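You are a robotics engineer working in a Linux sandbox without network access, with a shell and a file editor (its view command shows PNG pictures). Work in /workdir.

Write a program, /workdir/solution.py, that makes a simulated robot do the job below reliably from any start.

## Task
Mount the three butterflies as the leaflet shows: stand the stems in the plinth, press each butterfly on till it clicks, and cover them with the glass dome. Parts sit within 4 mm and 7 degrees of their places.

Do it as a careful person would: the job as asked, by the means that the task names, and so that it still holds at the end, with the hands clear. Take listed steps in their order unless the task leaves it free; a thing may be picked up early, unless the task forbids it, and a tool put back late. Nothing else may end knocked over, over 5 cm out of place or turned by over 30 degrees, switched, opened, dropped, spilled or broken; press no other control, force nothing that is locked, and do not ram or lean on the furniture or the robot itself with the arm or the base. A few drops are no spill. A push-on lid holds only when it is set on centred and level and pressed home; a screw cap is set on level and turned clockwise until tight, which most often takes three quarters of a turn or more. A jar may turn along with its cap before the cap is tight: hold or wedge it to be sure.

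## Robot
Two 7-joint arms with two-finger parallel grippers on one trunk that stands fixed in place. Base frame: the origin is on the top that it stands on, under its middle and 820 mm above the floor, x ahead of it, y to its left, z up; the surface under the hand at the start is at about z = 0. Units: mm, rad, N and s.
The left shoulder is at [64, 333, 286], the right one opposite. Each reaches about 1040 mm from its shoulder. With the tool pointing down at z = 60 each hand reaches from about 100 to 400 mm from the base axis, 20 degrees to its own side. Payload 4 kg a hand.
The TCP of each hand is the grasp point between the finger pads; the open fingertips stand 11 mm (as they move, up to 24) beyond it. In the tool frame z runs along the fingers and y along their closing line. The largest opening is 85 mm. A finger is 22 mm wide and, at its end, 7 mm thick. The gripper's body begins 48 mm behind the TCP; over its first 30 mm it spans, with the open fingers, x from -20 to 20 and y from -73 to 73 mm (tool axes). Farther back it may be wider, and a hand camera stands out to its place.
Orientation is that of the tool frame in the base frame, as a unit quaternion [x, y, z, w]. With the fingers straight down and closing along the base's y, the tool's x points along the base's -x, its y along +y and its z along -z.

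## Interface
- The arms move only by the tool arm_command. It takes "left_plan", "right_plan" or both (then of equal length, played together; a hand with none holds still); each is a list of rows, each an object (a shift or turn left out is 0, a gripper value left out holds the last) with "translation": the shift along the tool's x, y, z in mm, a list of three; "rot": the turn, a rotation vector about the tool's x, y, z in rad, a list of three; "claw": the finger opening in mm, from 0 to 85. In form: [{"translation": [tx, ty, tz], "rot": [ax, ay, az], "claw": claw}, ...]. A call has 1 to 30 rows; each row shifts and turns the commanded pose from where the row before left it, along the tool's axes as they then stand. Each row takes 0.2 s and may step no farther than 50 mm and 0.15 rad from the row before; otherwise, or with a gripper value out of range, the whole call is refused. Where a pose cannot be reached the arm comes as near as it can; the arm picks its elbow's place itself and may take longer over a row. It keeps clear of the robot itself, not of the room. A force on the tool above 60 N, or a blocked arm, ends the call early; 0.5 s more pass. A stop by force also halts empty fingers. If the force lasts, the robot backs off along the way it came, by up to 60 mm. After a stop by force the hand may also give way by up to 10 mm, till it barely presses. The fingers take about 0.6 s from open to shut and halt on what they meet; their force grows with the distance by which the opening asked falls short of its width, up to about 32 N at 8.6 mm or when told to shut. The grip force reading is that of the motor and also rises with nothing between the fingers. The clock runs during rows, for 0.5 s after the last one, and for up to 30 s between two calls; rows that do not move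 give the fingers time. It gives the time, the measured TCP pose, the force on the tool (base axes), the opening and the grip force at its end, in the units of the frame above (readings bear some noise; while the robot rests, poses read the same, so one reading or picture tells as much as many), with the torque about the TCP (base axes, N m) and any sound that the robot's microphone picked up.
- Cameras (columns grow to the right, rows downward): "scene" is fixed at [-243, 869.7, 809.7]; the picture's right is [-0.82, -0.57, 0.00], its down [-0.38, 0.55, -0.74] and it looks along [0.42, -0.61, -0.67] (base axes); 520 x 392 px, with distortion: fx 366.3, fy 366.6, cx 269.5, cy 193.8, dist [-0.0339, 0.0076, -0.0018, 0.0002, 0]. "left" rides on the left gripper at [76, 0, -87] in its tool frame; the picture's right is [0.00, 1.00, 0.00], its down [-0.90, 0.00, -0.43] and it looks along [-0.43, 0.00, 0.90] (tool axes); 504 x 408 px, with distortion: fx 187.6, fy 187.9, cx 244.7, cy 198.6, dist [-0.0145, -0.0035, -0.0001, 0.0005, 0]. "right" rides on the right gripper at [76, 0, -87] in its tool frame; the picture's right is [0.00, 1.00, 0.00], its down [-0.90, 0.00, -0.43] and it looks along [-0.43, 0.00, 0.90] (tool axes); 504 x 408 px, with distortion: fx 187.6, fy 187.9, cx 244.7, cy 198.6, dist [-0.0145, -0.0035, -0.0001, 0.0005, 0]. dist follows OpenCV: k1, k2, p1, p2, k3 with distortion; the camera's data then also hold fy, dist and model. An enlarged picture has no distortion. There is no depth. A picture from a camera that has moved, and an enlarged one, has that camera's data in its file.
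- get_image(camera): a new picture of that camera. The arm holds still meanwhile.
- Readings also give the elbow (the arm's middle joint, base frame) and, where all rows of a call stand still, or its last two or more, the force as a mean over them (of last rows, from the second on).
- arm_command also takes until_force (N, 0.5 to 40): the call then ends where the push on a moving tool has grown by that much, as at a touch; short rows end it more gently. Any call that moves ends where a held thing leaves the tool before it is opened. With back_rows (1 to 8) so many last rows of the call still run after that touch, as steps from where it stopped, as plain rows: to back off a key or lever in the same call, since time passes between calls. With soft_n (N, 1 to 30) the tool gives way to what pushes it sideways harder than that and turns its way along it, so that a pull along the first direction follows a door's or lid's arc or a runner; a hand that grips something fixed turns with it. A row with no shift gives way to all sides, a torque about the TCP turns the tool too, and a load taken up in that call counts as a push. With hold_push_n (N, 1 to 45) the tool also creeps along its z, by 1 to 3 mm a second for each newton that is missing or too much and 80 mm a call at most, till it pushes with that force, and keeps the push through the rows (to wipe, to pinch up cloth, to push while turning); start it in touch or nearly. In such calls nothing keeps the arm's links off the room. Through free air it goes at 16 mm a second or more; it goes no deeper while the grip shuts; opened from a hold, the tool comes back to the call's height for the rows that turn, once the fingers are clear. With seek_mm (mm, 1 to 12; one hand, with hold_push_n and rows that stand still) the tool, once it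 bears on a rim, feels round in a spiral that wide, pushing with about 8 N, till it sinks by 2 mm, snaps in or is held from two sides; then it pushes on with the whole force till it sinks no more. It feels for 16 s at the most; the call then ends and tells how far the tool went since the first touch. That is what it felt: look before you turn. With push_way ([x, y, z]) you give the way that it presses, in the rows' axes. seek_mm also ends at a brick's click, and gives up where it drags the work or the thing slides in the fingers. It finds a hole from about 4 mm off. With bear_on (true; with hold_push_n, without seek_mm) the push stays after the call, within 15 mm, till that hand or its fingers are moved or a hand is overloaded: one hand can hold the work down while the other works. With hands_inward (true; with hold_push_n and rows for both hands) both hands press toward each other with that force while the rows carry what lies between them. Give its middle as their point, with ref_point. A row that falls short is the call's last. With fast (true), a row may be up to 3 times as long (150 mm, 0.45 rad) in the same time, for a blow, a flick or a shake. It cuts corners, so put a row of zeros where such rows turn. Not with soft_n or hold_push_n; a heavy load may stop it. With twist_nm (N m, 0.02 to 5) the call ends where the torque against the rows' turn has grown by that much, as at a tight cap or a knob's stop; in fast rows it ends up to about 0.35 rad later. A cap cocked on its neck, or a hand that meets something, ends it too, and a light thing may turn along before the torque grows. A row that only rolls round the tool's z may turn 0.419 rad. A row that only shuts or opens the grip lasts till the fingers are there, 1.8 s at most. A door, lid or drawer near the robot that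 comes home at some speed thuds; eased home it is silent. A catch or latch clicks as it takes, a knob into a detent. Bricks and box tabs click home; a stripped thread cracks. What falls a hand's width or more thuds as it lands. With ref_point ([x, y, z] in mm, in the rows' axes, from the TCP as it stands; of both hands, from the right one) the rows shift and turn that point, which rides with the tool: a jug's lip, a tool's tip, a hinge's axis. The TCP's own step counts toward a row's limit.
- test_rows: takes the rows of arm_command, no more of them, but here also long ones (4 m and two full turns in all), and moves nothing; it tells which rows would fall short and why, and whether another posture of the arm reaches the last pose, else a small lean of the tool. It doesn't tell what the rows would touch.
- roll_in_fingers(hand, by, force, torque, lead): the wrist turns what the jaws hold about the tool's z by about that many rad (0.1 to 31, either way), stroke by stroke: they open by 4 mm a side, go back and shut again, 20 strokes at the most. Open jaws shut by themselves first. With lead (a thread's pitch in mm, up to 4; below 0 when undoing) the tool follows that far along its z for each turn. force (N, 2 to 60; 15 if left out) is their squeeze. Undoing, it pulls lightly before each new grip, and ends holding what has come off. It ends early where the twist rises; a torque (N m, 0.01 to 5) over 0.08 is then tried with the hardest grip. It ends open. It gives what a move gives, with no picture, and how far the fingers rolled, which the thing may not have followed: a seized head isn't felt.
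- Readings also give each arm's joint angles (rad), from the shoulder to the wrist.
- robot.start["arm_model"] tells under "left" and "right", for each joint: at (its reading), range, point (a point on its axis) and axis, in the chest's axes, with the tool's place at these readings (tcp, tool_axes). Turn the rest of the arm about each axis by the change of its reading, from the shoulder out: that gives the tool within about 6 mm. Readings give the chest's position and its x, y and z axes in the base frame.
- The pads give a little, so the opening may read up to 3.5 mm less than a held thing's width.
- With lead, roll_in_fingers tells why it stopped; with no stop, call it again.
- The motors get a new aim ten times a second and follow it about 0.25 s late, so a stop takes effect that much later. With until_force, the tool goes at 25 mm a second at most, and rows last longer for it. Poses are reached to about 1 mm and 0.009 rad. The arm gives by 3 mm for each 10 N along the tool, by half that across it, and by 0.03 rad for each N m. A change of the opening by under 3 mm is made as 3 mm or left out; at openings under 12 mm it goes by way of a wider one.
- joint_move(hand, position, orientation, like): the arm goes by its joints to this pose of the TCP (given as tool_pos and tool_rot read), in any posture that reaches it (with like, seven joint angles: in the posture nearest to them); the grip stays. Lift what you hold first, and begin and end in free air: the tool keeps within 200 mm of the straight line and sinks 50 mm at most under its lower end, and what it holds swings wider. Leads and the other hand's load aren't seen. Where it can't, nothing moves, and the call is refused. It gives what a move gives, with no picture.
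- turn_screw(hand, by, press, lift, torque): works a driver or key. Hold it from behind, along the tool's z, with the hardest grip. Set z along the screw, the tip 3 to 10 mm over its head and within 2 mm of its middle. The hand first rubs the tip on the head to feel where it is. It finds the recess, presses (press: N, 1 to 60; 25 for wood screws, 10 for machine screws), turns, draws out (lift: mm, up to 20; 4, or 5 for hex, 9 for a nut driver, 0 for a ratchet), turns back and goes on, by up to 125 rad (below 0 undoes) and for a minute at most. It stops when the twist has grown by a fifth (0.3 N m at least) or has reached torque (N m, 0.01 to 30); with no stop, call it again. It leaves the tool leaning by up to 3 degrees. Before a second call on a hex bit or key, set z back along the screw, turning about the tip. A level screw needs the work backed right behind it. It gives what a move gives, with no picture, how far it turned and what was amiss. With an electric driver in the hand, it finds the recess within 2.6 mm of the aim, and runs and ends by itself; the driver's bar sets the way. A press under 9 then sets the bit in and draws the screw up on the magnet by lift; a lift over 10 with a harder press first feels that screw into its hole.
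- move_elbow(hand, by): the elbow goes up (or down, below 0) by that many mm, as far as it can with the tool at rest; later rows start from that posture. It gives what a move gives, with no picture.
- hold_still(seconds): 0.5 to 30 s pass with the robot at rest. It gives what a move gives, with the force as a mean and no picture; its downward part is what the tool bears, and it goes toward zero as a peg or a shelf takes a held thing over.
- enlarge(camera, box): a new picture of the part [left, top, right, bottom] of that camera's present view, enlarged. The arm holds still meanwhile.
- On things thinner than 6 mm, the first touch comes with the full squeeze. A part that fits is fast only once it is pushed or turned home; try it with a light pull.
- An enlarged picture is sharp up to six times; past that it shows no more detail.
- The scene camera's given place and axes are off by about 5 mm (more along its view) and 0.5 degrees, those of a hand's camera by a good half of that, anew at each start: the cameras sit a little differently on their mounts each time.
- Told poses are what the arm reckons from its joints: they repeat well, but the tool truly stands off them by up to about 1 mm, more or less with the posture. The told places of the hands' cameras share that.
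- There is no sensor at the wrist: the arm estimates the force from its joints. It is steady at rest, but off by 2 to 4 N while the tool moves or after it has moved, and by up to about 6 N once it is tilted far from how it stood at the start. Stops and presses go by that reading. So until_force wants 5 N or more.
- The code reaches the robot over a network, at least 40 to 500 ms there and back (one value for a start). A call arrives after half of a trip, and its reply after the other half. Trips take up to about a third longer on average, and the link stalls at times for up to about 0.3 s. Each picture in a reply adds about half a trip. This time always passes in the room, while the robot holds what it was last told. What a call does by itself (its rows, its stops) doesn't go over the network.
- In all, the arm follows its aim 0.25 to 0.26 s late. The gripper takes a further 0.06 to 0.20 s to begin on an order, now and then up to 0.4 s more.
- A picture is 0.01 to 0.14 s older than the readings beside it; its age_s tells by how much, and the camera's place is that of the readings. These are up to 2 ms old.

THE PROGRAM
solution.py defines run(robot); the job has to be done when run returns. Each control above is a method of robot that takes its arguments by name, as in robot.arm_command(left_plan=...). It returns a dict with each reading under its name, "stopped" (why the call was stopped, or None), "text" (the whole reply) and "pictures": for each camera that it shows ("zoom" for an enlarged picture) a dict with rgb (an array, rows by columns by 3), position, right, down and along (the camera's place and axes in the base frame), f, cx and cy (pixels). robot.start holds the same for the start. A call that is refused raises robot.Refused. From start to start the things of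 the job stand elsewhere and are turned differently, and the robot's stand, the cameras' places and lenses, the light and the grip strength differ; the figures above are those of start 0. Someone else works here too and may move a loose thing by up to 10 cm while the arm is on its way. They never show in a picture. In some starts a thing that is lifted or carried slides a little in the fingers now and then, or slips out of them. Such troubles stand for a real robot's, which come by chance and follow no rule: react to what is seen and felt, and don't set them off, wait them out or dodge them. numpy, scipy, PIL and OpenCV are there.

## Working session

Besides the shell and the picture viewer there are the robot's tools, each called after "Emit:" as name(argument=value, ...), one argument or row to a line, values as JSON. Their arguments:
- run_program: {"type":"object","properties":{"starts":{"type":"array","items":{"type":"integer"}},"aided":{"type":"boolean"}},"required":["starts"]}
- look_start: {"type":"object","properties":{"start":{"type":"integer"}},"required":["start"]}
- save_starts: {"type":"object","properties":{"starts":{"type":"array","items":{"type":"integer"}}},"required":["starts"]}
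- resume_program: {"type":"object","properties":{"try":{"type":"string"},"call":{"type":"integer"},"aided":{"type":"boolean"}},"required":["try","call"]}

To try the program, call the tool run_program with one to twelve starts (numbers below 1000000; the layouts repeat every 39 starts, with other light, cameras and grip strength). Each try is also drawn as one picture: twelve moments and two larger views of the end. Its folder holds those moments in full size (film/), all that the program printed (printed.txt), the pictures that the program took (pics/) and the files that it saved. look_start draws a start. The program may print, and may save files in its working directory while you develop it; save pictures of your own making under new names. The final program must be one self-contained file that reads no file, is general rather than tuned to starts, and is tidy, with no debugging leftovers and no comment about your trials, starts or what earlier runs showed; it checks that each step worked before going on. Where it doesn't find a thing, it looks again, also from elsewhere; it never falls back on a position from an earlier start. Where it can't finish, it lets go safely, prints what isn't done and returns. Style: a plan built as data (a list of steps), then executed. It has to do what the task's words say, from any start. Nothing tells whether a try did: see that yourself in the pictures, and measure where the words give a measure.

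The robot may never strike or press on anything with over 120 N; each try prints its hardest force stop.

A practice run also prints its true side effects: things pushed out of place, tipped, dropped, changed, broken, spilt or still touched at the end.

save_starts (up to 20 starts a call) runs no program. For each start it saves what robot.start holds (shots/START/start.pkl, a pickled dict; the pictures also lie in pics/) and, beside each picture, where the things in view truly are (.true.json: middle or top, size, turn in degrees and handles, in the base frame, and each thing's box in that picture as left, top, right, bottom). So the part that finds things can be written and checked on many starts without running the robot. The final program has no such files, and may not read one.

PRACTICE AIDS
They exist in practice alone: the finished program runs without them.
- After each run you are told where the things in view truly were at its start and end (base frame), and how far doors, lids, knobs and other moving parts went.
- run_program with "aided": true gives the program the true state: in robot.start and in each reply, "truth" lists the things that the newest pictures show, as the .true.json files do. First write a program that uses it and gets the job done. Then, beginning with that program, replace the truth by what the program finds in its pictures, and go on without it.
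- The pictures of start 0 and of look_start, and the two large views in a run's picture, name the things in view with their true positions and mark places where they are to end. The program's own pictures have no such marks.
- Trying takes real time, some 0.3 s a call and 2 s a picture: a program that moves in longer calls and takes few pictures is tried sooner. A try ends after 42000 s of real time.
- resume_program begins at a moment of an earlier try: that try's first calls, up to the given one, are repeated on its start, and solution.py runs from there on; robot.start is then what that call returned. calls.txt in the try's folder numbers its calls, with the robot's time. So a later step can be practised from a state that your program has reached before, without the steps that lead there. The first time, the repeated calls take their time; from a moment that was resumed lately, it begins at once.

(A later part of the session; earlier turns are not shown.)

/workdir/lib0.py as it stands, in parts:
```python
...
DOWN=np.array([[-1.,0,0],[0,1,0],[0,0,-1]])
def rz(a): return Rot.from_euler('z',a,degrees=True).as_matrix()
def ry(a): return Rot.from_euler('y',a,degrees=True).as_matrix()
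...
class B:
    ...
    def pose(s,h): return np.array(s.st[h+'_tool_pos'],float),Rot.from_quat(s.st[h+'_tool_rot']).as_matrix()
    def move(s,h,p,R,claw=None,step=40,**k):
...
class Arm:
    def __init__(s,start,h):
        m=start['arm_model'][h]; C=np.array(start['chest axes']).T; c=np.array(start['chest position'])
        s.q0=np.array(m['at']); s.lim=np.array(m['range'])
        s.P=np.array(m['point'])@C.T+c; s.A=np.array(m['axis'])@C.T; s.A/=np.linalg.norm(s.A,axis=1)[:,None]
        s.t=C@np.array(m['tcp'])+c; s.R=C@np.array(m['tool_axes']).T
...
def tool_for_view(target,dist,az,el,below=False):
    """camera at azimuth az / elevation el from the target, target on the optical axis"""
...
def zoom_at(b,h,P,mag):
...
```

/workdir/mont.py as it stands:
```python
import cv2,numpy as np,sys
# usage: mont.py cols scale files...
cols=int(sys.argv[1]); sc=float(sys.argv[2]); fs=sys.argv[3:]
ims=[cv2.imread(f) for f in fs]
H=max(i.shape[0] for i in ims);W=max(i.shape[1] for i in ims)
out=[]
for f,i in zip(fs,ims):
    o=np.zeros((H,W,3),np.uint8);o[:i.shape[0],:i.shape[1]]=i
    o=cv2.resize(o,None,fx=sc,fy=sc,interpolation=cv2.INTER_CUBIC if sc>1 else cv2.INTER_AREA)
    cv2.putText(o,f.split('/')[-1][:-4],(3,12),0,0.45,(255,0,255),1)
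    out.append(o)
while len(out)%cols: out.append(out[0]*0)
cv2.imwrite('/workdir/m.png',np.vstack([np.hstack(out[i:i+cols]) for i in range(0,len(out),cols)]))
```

View /workdir/m.png

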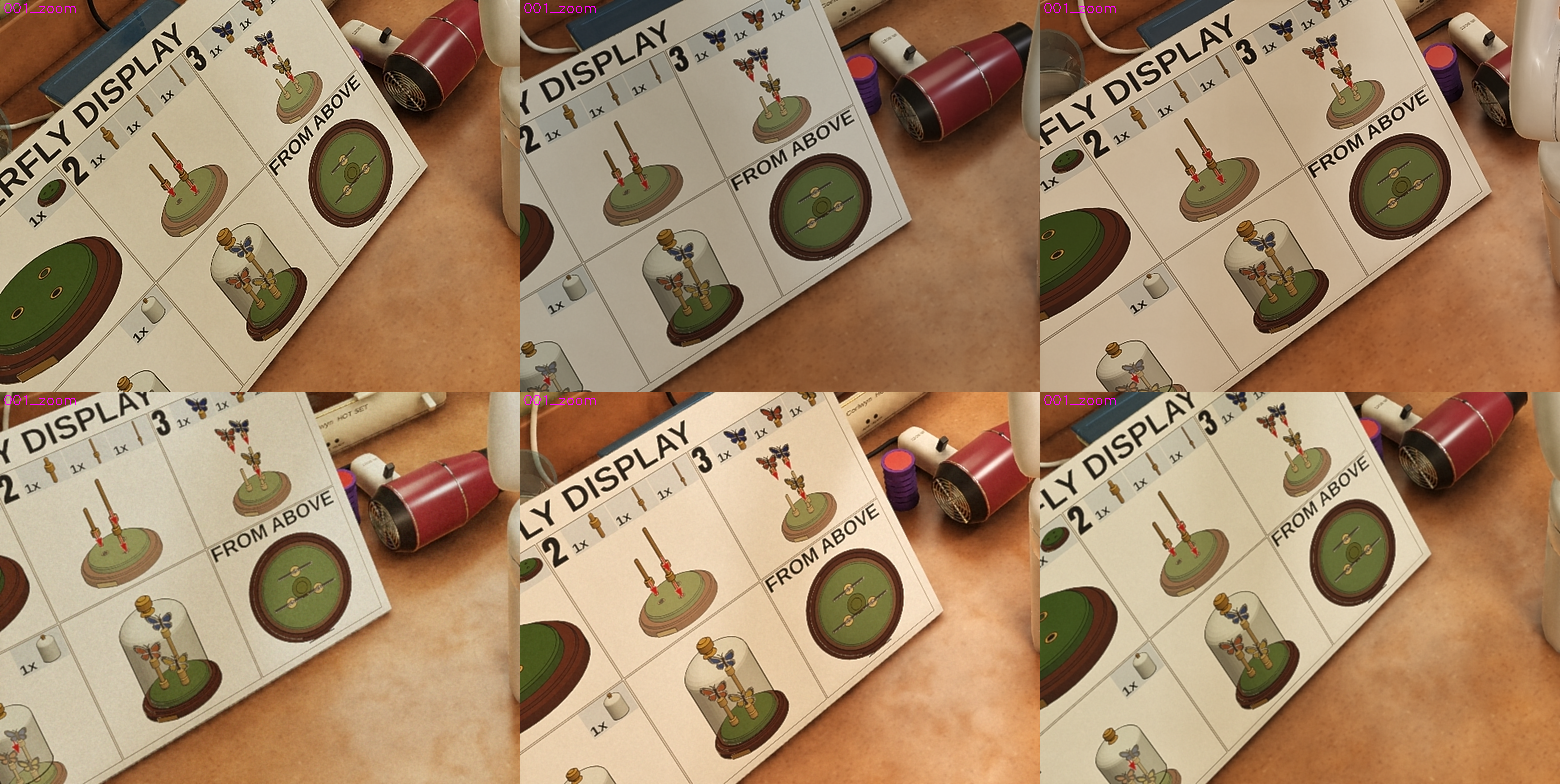

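Emit:
run_program(
  starts=[0],
  aided=true,
)

```text
start 0: the program ran to its end; ended at 25 s after 18 calls; force stops 0; side effects: perfume bottle was pushed out of place; picture: runs/006_start0/film.png
truly, at the start (base frame, mm): long brass stem middle [315.0, -203.0, 65.0], turned -90.0 degrees; medium brass stem middle [239.0, -203.0, 50.0], turned -90.0 degrees; short brass stem middle [290.0, -56.0, 31.0], turned -31.0 degrees; glass dome middle [196.0, -99.0, 98.0], turned -83.0 degrees; blue enamel butterfly middle [213.0, -421.0, 38.0], turned -90.0 degrees; orange enamel butterfly middle [184.0, -198.0, 12.0], turned -92.0 degrees; yellow enamel butterfly middle [255.0, -421.0, 38.0], turned -90.0 degrees; nail lamp plug middle [618.0, -150.0, 260.0], turned -90.0 degrees; wax warmer plug middle [618.0, 50.0, 260.0], turned -90.0 degrees; curling wand plug middle [618.0, -440.0, 260.0], turned -90.0 degrees; battery charger plug middle [618.0, -505.0, 260.0], turned -90.0 degrees; curling wand cord middle [500.0, -446.0, 49.0]; toothbrush charger plug middle [618.0, -350.0, 260.0], turned -90.0 degrees; nail lamp button middle [505.0, -275.0, 109.0], slid to -0.0 (shut 0.0, open 3.0); rechargeable cell middle [341.0, -531.0, 8.0], turned -70.0 degrees; battery charger cord middle [600.0, -489.0, 86.0]
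truly, at the end (base frame, mm): long brass stem middle [315.0, -203.0, 65.0], turned -90.0 degrees; medium brass stem middle [239.0, -203.0, 50.0], turned -90.0 degrees; short brass stem middle [290.0, -56.0, 31.0], turned -31.0 degrees; glass dome middle [196.0, -99.0, 98.0], turned -83.0 degrees; blue enamel butterfly middle [213.0, -421.0, 38.0], turned -90.0 degrees; orange enamel butterfly middle [184.0, -198.0, 12.0], turned -92.0 degrees; yellow enamel butterfly middle [255.0, -421.0, 38.0], turned -90.0 degrees; ring box middle [550.0, -371.0, 497.0], turned -88.0 degrees; butterfly leaflet middle [274.0, 570.0, 133.0], turned -90.0 degrees; toothbrush charger plug middle [618.0, -350.0, 260.0], turned -90.0 degrees; curling wand plug middle [618.0, -440.0, 260.0], turned -90.0 degrees; nail lamp button middle [505.0, -275.0, 109.0], slid to -0.0 (shut 0.0, open 3.0); battery charger plug middle [618.0, -505.0, 260.0], turned -90.0 degrees; nail lamp plug middle [618.0, -150.0, 260.0], turned -90.0 degrees; display plinth middle [275.0, -306.0, 21.0], turned -90.0 degrees; curling wand cord middle [500.0, -446.0, 49.0]
truly, parts that move: nail lamp button slides from 0 (shut) to 3 (open) mm: -0 at the start, -0 to -0 on the way, -0 at the end; lavender oil bottle pump slides from 0 (shut) to 14 (open) mm: -0 at the start, -0 to -0 on the way, -0 at the end; curling wand switch turns from 0 (shut) to 50 (open) degrees: -0 at the start, -0 to -0 on the way, -0 at the end; oil diffuser lid turns from 0 (shut) to 100 (open) degrees: -0 at the start, -0 to -0 on the way, -0 at the end
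view [265, 556, 125] 180 50 [100. 556. 272.] [ 1.11 -0.46 -2.58  2.18 -0.65  1.73  3.  ]
move left [100. 556. 272.] [101.1, 555.7, 272.5] None [-0.16 -1.14  1.54  2.22  0.    1.07  1.61] []
move right [ 300. -560.  330.] [300.7, -559.8, 330.2] None [ 0.54  0.2   1.56  1.75 -0.21  1.4  -2.08] []
view [255, -421, 38] -35 50 [ 321. -468.   86.] [-0.09  1.33  0.94  1.36 -0.5   1.99 -2.54]
refused it found no way there; nothing moved
view [275, -203, 50] -30 45 [ 373. -260.  119.] None
move right [ 373. -260.  119.] [365.0, -343.4, 355.9] stopped in row 2 (right hand): the arm was blocked; the commanded pose is now the measured one [ 1.98 -1.09  1.46  1.47  0.14  1.84  0.72] []
```

```bash
cd /workdir; ls runs/006_start0/pics runs/006_start0/film; cd runs/006_start0/pics; python3 /workdir/mont.py 3 1.0 $(ls *zoom.png | head -5) ../film/$(ls ../film | tail -1)
```

```text
runs/006_start0/film:
00_0s.png
01_0s.png
02_6s.png
03_6s.png
04_6s.png
05_12s.png
06_12s.png
07_21s.png
08_21s.png
09_21s.png
10_25s.png
11_25s.png

runs/006_start0/pics:
000_left.json
000_left.png
000_right.json
000_right.png
000_scene.json
000_scene.png
004_zoom.json
004_zoom.png
005_zoom.json
005_zoom.png
006_zoom.json
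006_zoom.png
007_zoom.json
007_zoom.png
008_zoom.json
008_zoom.png
015_right.json
015_right.png
016_zoom.json
016_zoom.png
017_zoom.json
017_zoom.png
018_zoom.json
018_zoom.png
019_zoom.json
019_zoom.png
020_zoom.json
020_zoom.png
021_zoom.json
021_zoom.png
```

View /workdir/m.png

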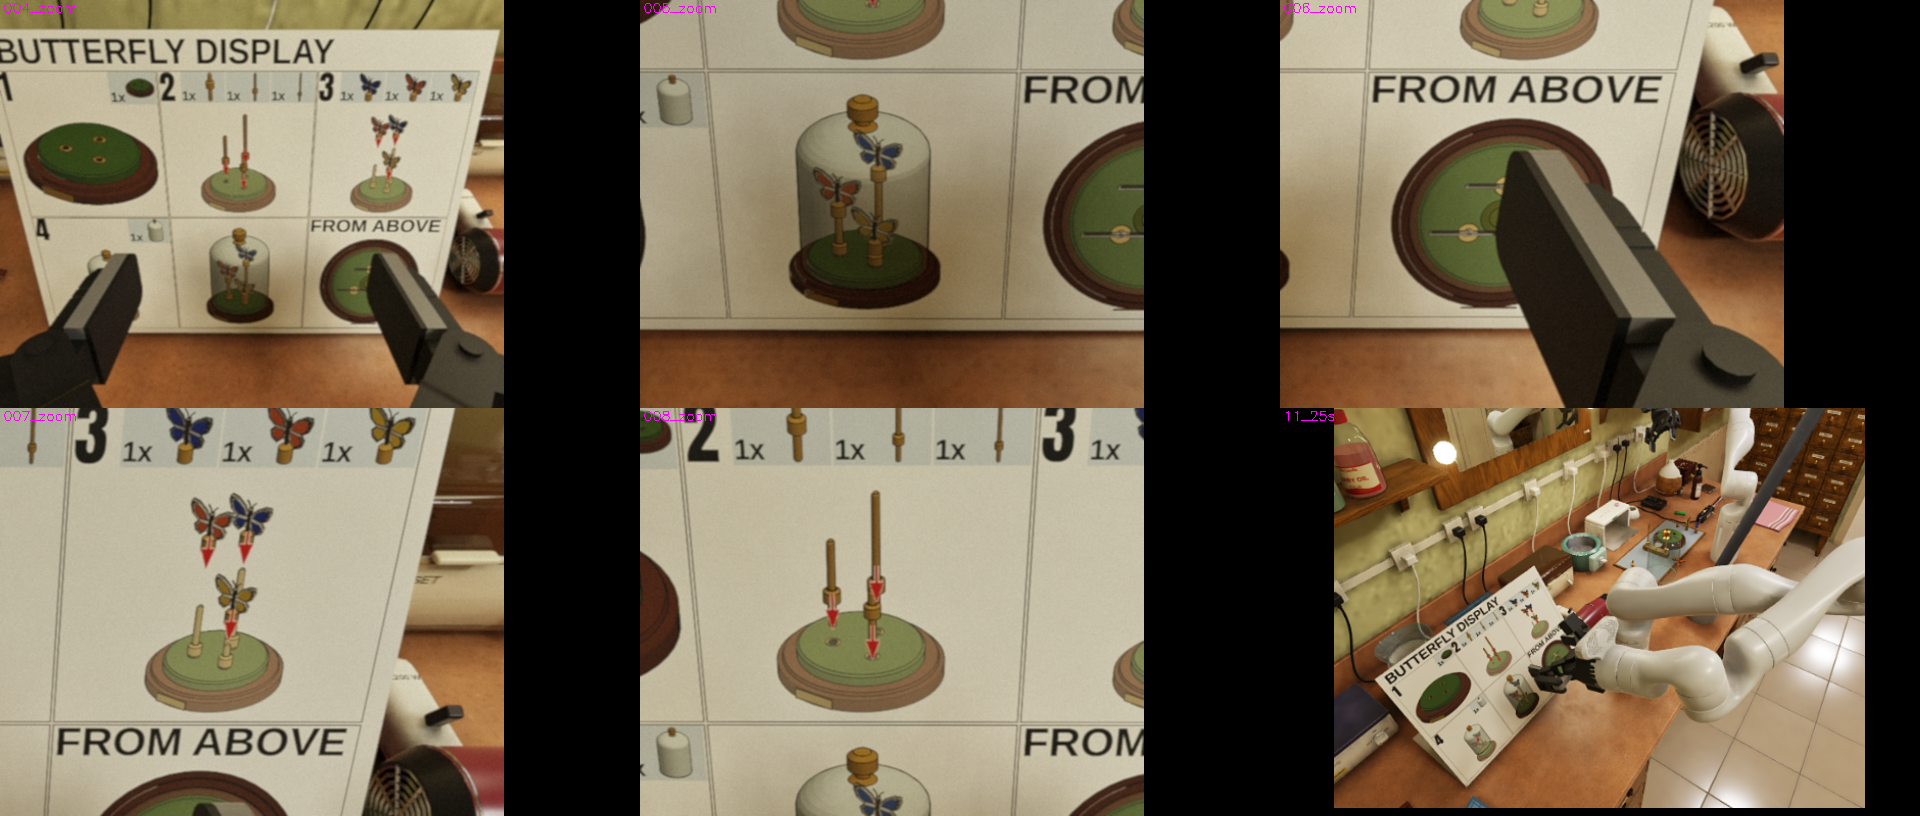

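View /workdir/runs/006_start0/film.png

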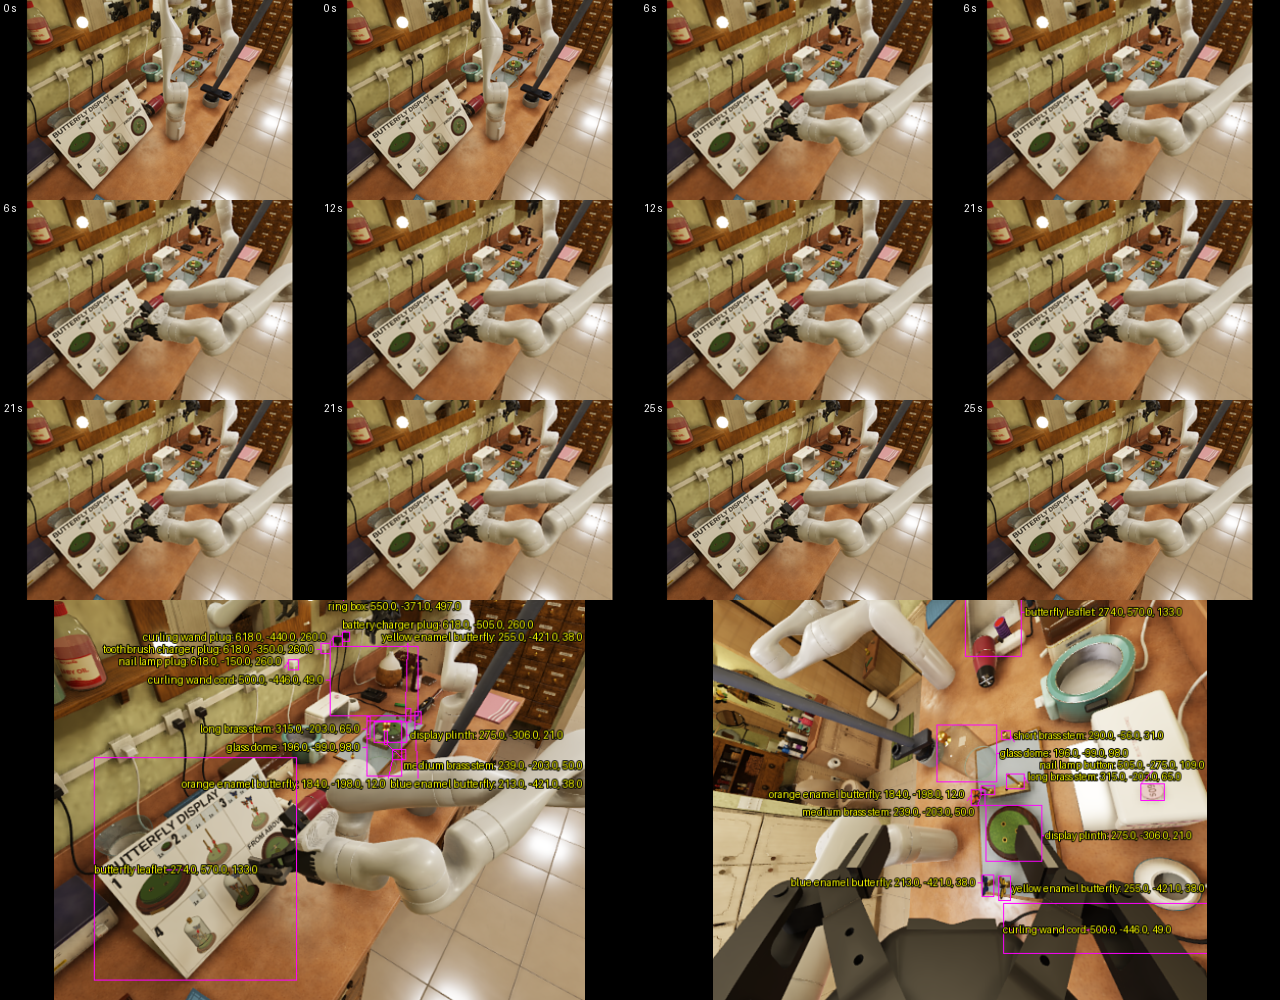

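```bash
cd /workdir; cat lib0.py > solution.py; cat >> solution.py <<'E'
def run(robot):
    b=B(robot); arms={h:Arm(robot.start,h) for h in ['left','right']}
    def view(h,t,d,az,el,below=True):
        p,R=tool_for_view(t,d,az,el,below)
        p0,R0=b.pose(h)
        if p0[2]<260: b.move(h,[p0[0],p0[1],260],R0)
        b.move(h,[p[0],p[1],max(p[2],260)],R)
        b.move(h,p,R); return True
    b.move('left',[300,100,330],DOWN)
    if view('right',[255,-421,38],200,-90,35):
        robot.get_image(camera='right')
        zoom_at(b,'right',[255,-421,38],6); zoom_at(b,'right',[297,-421,25],6); zoom_at(b,'right',[275,-306,21],3)
    if view('right',[255,-421,38],200,-135,35):
        robot.get_image(camera='right')
        zoom_at(b,'right',[255,-421,38],6); zoom_at(b,'right',[213,-421,38],6); zoom_at(b,'right',[297,-421,25],6);
    b.move('right',[300,-560,330],DOWN)
    if view('left',[277,-203,50],230,60,35):
        robot.get_image(camera='left')
        zoom_at(b,'left',[277,-203,35],6); zoom_at(b,'left',[315,-203,65],3.5); zoom_at(b,'left',[239,-203,50],4.5); zoom_at(b,'left',[229,-84,165],6); zoom_at(b,'left',[229,-84,100],1.5)
E
sed -i 's/\[277,-203,50\],230,60,35/[277,-203,50],330,70,35/' solution.py; python3 -c "
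from lib0 import *
print(tool_for_view([277,-203,50],330,70,35,True)[0])"
```

```text
[332.16070781 -51.44720084 201.15313927]
```

Emit:
run_program(
  starts=[3],
  aided=true,
)

```text
start 3: the program ran to its end; ended at 24 s after 23 calls; force stops 0; side effects: none; picture: runs/007_start3/film.png
truly, at the start (base frame, mm): long brass stem middle [315.0, -203.0, 65.0], turned -90.0 degrees; medium brass stem middle [239.0, -203.0, 50.0], turned -90.0 degrees; short brass stem middle [277.0, -203.0, 35.0], turned -90.0 degrees; glass dome middle [229.0, -84.0, 98.0], turned 13.0 degrees; blue enamel butterfly middle [213.0, -421.0, 38.0], turned -90.0 degrees; orange enamel butterfly middle [297.0, -421.0, 38.0], turned -90.0 degrees; yellow enamel butterfly middle [255.0, -421.0, 38.0], turned -90.0 degrees; battery charger plug middle [618.0, -505.0, 260.0], turned -90.0 degrees; curling wand plug middle [618.0, -440.0, 260.0], turned -90.0 degrees; wax warmer plug middle [618.0, 50.0, 260.0], turned -90.0 degrees; oil diffuser plug middle [618.0, -640.0, 260.0], turned -90.0 degrees; nail lamp plug middle [618.0, -150.0, 260.0], turned -90.0 degrees; toothbrush charger plug middle [618.0, -350.0, 260.0], turned -90.0 degrees; curling wand cord middle [500.0, -447.0, 49.0]; battery charger cord middle [599.0, -489.0, 86.0]; lavender oil bottle pump middle [349.0, -715.0, 157.0], slid to -0.0 (shut 0.0, open 14.0)
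truly, at the end (base frame, mm): long brass stem middle [315.0, -203.0, 65.0], turned -90.0 degrees; medium brass stem middle [239.0, -203.0, 50.0], turned -90.0 degrees; short brass stem middle [277.0, -203.0, 35.0], turned -90.0 degrees; glass dome middle [229.0, -84.0, 98.0], turned 13.0 degrees; blue enamel butterfly middle [213.0, -421.0, 38.0], turned -90.0 degrees; orange enamel butterfly middle [297.0, -421.0, 38.0], turned -90.0 degrees; yellow enamel butterfly middle [255.0, -421.0, 38.0], turned -90.0 degrees; wax heat dial middle [387.0, -10.0, 40.0], turned to 0.0 degrees (shut 0.0, open 140.0); wax warmer middle [475.0, -10.0, 38.0], turned -90.0 degrees; lavender oil bottle pump middle [349.0, -715.0, 157.0], slid to -0.0 (shut 0.0, open 14.0); butterfly parts board middle [275.0, -250.0, 13.0], turned -90.0 degrees; nail lamp middle [485.0, -220.0, 53.0], turned -90.0 degrees; perfume bottle middle [524.0, -603.0, 510.0], turned -91.0 degrees; curling wand switch middle [235.0, -530.0, 44.0], turned to -0.0 degrees (shut 0.0, open 50.0); nail lamp button middle [505.0, -275.0, 109.0], slid to -0.0 (shut 0.0, open 3.0); perfume bottle middle [539.0, -533.0, 515.0], turned -92.0 degrees
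truly, parts that move: lavender oil bottle pump slides from 0 (shut) to 14 (open) mm: -0 at the start, -0 to -0 on the way, -0 at the end; oil diffuser lid turns from 0 (shut) to 100 (open) degrees: -0 at the start, -0 to -0 on the way, -0 at the end; curling wand switch turns from 0 (shut) to 50 (open) degrees: -0 at the start, -0 to -0 on the way, -0 at the end; roller heater lid turns from 0 (shut) to 95 (open) degrees: -0 at the start, -0 to -0 on the way, -0 at the end; wax heat dial turns from 0 (shut) to 140 (open) degrees: 0 at the start, 0 to 0 on the way, 0 at the end; roller heater switch turns from 0 (shut) to 50 (open) degrees: -0 at the start, -0 to -0 on the way, -0 at the end; hair dryer switch turns from 0 (shut) to 50 (open) degrees: -0 at the start, -0 to -0 on the way, -0 at the end; sprung minus contact slides from 0 (shut) to 4 (open) mm: -0 at the start, -0 to -0 on the way, -0 at the end
move left [300. 100. 330.] [299.7, 100.5, 329.7] None [ 0.51  0.07 -0.27  1.72  0.02  1.36  2.36] []
move right [ 255. -476.  260.] [255.1, -475.9, 260.9] None [-0.52  0.23  0.58  1.93 -0.35  1.5  -0.33] []
move right [ 255. -476.  115.] [253.6, -476.4, 113.2] None [-0.61  0.53  0.52  2.14 -0.52  1.1  -0.07] []
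move right [ 254. -476.  260.] [252.8, -475.3, 260.7] None [-0.51  0.22  0.58  1.94 -0.34  1.5  -0.36] []
move right [ 216. -460.  260.] [216.4, -460.5, 259.7] None [-0.62 -0.07  0.73  2.22 -0.41  1.29 -0.84] []
move right [ 216. -460.  115.] [215.9, -460.7, 114.5] None [-0.91  0.38  0.6   2.48 -0.79  0.9  -0.16] []
move right [ 300. -560.  330.] [300.9, -558.2, 330.7] None [-0.3   0.05  0.48  1.74 -0.01  1.36 -2.36] []
move left [332. -51. 260.] [332.2, -52.0, 259.8] None [ 0.17  1.57 -2.43  1.76  1.41  1.9   3.06] []
move left [332. -51. 201.] [332.6, -51.0, 201.9] None [ 0.22  1.75 -2.49  1.86  1.54  1.98  3.06] []
```

```bash
cd /workdir; cd runs/007_start3/pics; python3 /workdir/mont.py 4 0.9 $(ls *.png | grep -v ^000 | grep -v right)
```

```text
(no output)
```

View /workdir/m.png

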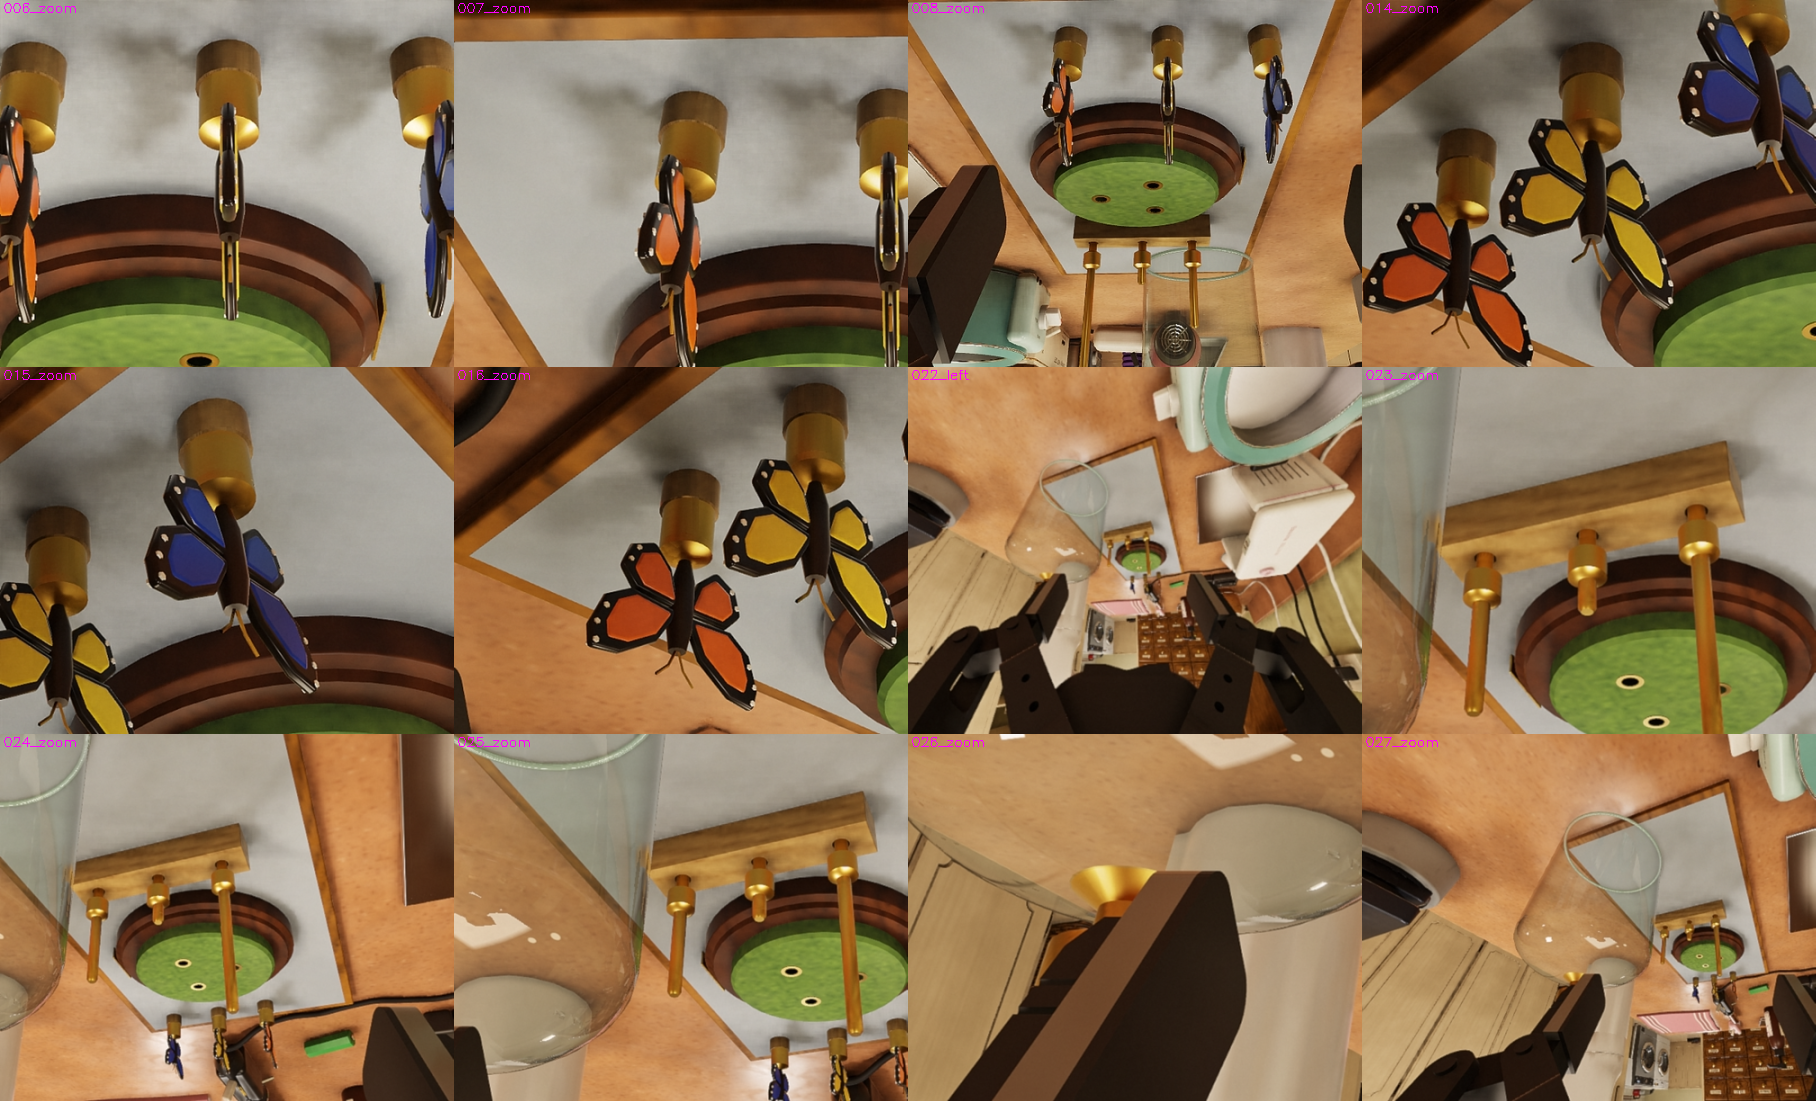

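```bash
cd /workdir; cat > rect.py <<'E'
import cv2,numpy as np,json
def load(f):
    d=json.load(open(f[:-4]+'.json')); d={k:(np.array(v) if isinstance(v,list) else v) for k,v in d.items()}; d['bgr']=cv2.imread(f); return d
def proj(d,P):
    Q=P-d['position']; z=Q@d['along']; x=Q@d['right']/z; y=Q@d['down']/z
    if 'dist' in d:
        k=d['dist']; r2=x*x+y*y; g=1+k[0]*r2+k[1]*r2*r2
        x,y=x*g+2*k[2]*x*y+k[3]*(r2+2*x*x),y*g+k[2]*(r2+2*y*y)+2*k[3]*x*y
    return np.stack([d['cx']+d['f']*x,d['cy']+d.get('fy',d['f'])*y],-1)
def rect(f,o,a,b,ra,rb,s=10,grid=5):
    d=load(f); o=np.array(o,float)
    if a is None:
        v=o-d['position']; a=np.array([v[1],-v[0],0]); 
    a=np.array(a,float);a/=np.linalg.norm(a); b=np.array(b,float); b/=np.linalg.norm(b)
    A=np.arange(ra[0],ra[1],1/s);Bv=np.arange(rb[1],rb[0],-1/s)
    P=o+A[None,:,None]*a+Bv[:,None,None]*b
    uv=proj(d,P).astype(np.float32)
    im=cv2.remap(d['bgr'],uv[...,0],uv[...,1],cv2.INTER_CUBIC); ov=im.copy()
    for t in range(int(np.ceil(ra[0]/grid))*grid,ra[1],grid):
        x=int(round((t-ra[0])*s)); cv2.line(ov,(x,0),(x,im.shape[0]),(255,255,0),1); cv2.putText(im,str(t),(x+1,10),0,.33,(255,255,255));cv2.putText(ov,str(t),(x+1,10),0,.33,(255,255,255))
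    for t in range(int(np.ceil(rb[0]/grid))*grid,rb[1],grid):
        y=int(round((rb[1]-t)*s)); cv2.line(ov,(0,y),(im.shape[1],y),(255,255,0),1); cv2.putText(im,str(t),(0,y-1),0,.33,(255,255,255));cv2.putText(ov,str(t),(0,y-1),0,.33,(255,255,255))
    return cv2.addWeighted(im,.7,ov,.3,0)
def hs(ims):
    H=max(i.shape[0] for i in ims)
    return np.hstack([np.pad(i,((0,H-i.shape[0]),(0,4),(0,0))) for i in ims])
E
python3 -c "
from rect import *
p='runs/007_start3/pics/'
ims=[rect(p+'014_zoom.png',[255,-421,16],[0,1,0],[0,0,1],(-28,28),(-14,52),12),rect(p+'006_zoom.png',[255,-421,16],None,[0,0,1],(-12,12),(-14,52),12),rect(p+'023_zoom.png',[277,-203,12],None,[0,0,1],(-12,12),(-4,55),13),rect(p+'023_zoom.png',[239,-203,12],None,[0,0,1],(-12,12),(-4,85),9),rect('runs/004_start0/pics/009_zoom.png',[290,-56,8],None,[0,0,1],(-12,12),(-10,55),12)]
cv2.imwrite('m.png',hs(ims))
ims=[rect('runs/004_start0/pics/007_zoom.png',[275,-306,34],[0,-1,0],[1,0,0],(-75,75),(-75,75),6,10),rect(p+'008_zoom.png',[275,-306,0],None,[0,0,1],(-80,80),(-40,80),6,10)]
cv2.imwrite('m2.png',hs(ims))
"; grep -ho '"name": "display plinth"[^}]*}' -r shots runs | head -3; grep -ho '"name": "butterfly parts board"[^}]*}' -r shots runs | head -3
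```

```text
(no output)
```

View /workdir/m.png

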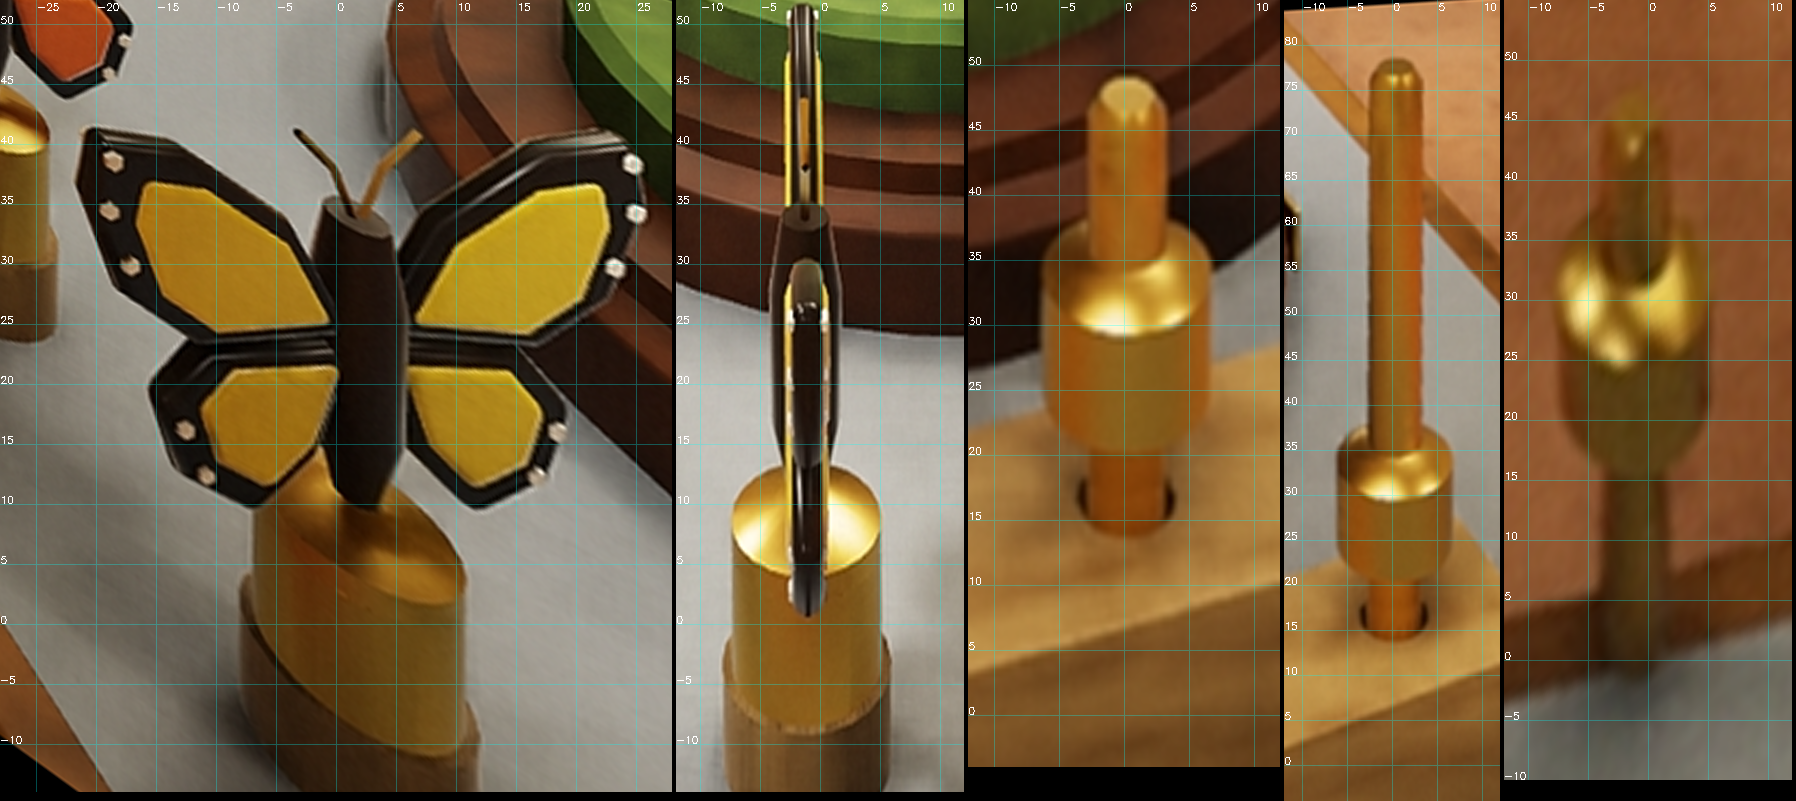

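View /workdir/m2.png

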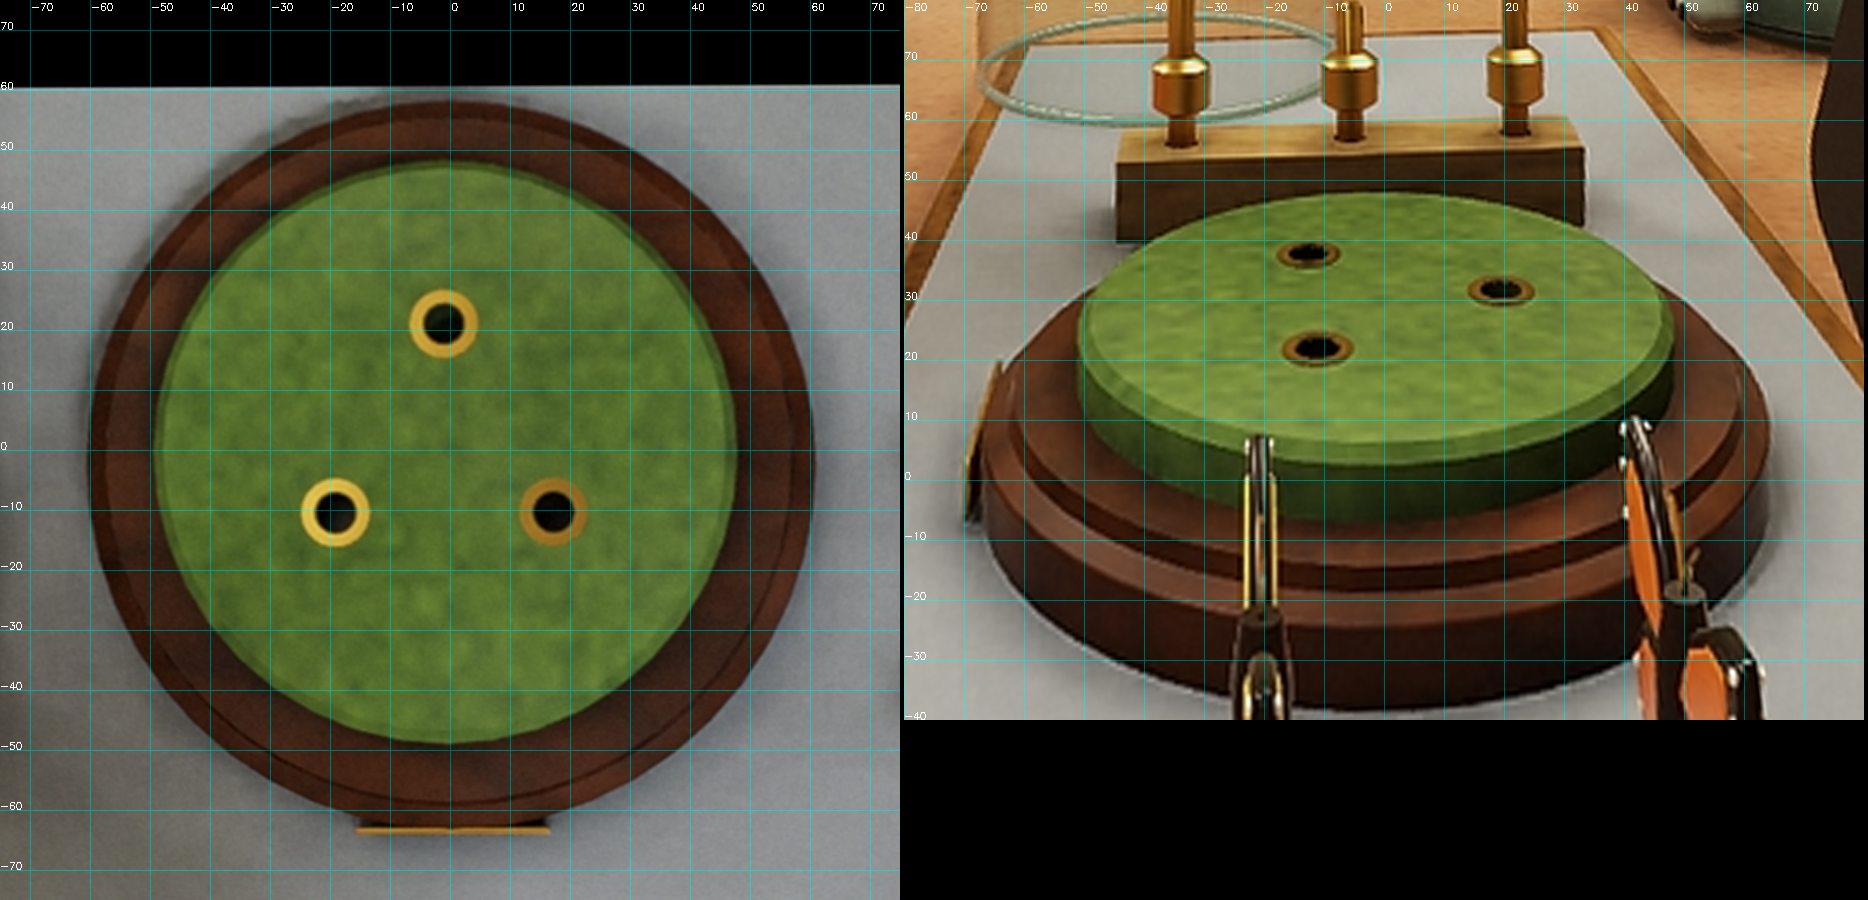

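```bash
cd /workdir; cat >> lib0.py <<'E'
def tool(az,lean):
    """camera side toward azimuth az; lean>0: tool body leans away from the camera side (camera on top)"""
    return rz(az-180)@ry(lean)@DOWN
class B2(B):
    def say(s,h,tag):
        st=s.st; print(tag,st[h+'_tool_pos'],'F',st[h+'_wrist_force'],'gap',st[h+'_finger_gap'],st[h+'_grasp_force'],'|',st['stopped'],'|',[l for l in st['text'].split('\n') if 'sound' in l or 'hear' in l or 'click' in l], [k for k in st if k not in s.r.start])
    def go(s,h,p,R,claw=None,step=40,say=None,**k):
        p0,R0=s.pose(h); p=np.array(p,float)
        rv=Rot.from_matrix(R0.T@R).as_rotvec()
        n=int(max(1,np.ceil(np.linalg.norm(p-p0)/step),np.ceil(np.linalg.norm(rv)/0.14)))
        rows=[];Rc=R0
        for i in range(n):
            row={'translation':(Rc.T@(p-p0)/n).tolist(),'rot':(rv/n).tolist()}
            if claw is not None: row['claw']=claw
            rows.append(row); Rc=Rc@Rot.from_rotvec(rv/n).as_matrix()
        for i in range(0,n,30):
            s.st=s.r.arm_command(**{h+'_plan':rows[i:i+30]},**k)
        if say or s.st['stopped']: s.say(h,say or 'go')
    def cmd(s,h,rows,say=None,**k):
        s.st=s.r.arm_command(**{h+'_plan':rows},**k)
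        if say or s.st['stopped']: s.say(h,say or 'cmd')
    def shift(s,h,d,n=1,say=None,**k):
        R=s.pose(h)[1]; s.cmd(h,[{'translation':(R.T@np.array(d,float)/n).tolist()}]*n,say,**k)
    def truth(s,r,key):
        for t in r['truth']:
            if key in t['name']: print('   T',t['name'],t['centre'],t.get('yaw'),t.get('tilt'),t.get('foot_top_z'),t.get('size'))
E
cat lib0.py > solution.py; cat >> solution.py <<'E'
def run(robot):
    b=B2(robot); h='left'
    p,R=tool_for_view([275,-306,50],260,-90,30,True)
    b.go('right',[p[0],p[1],280],R); b.go('right',p,R,say='obs')
    holes={'short':[264.5,-324.2],'medium':[264.5,-287.8],'long':[296,-306]}
    for name,x,gz in [('short',277,24),('medium',239,52),('long',315,82)]:
        R=tool(180,0)
        b.go(h,[x,-203,250],R,claw=30)
        b.go(h,[x,-203,12+gz+23+30],R,say='pre')
        b.go(h,[x,-203,12+gz+23],R,say='at')
        b.cmd(h,[{'claw':0}],say='shut')
        p=b.pose(h)[0]
        b.shift(h,[0,0,25],3,say='lift')
        zoom_at(b,h,[x,-203,50],3)
        b.shift(h,[0,0,90],3)
        X,Y=holes[name]
        b.go(h,[X,Y,p[2]+115],R)
        b.go(h,[X,Y,p[2]+22+5],R,say='hover')
        b.go(h,[X,Y,p[2]+22+5],R,say='hover')
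        zoom_at(b,h,[X,Y,38],6)
        r=zoom_at(b,'right',[X,Y,45],6); b.truth(r,name)
        b.shift(h,[0,0,-32],16,say='down',until_force=8)
        if name=='short': print(b.st['text'])
        r=zoom_at(b,'right',[X,Y,45],6); b.truth(r,name)
        b.cmd(h,[{'claw':25}],say='open')
        b.shift(h,[0,0,100],4)
        r=robot.get_image(camera='right'); b.truth(r,name); 
    b.truth(r,'plinth');b.truth(r,'board')
    zoom_at(b,'right',[275,-306,70],3)
E
```

```text
(no output)
```

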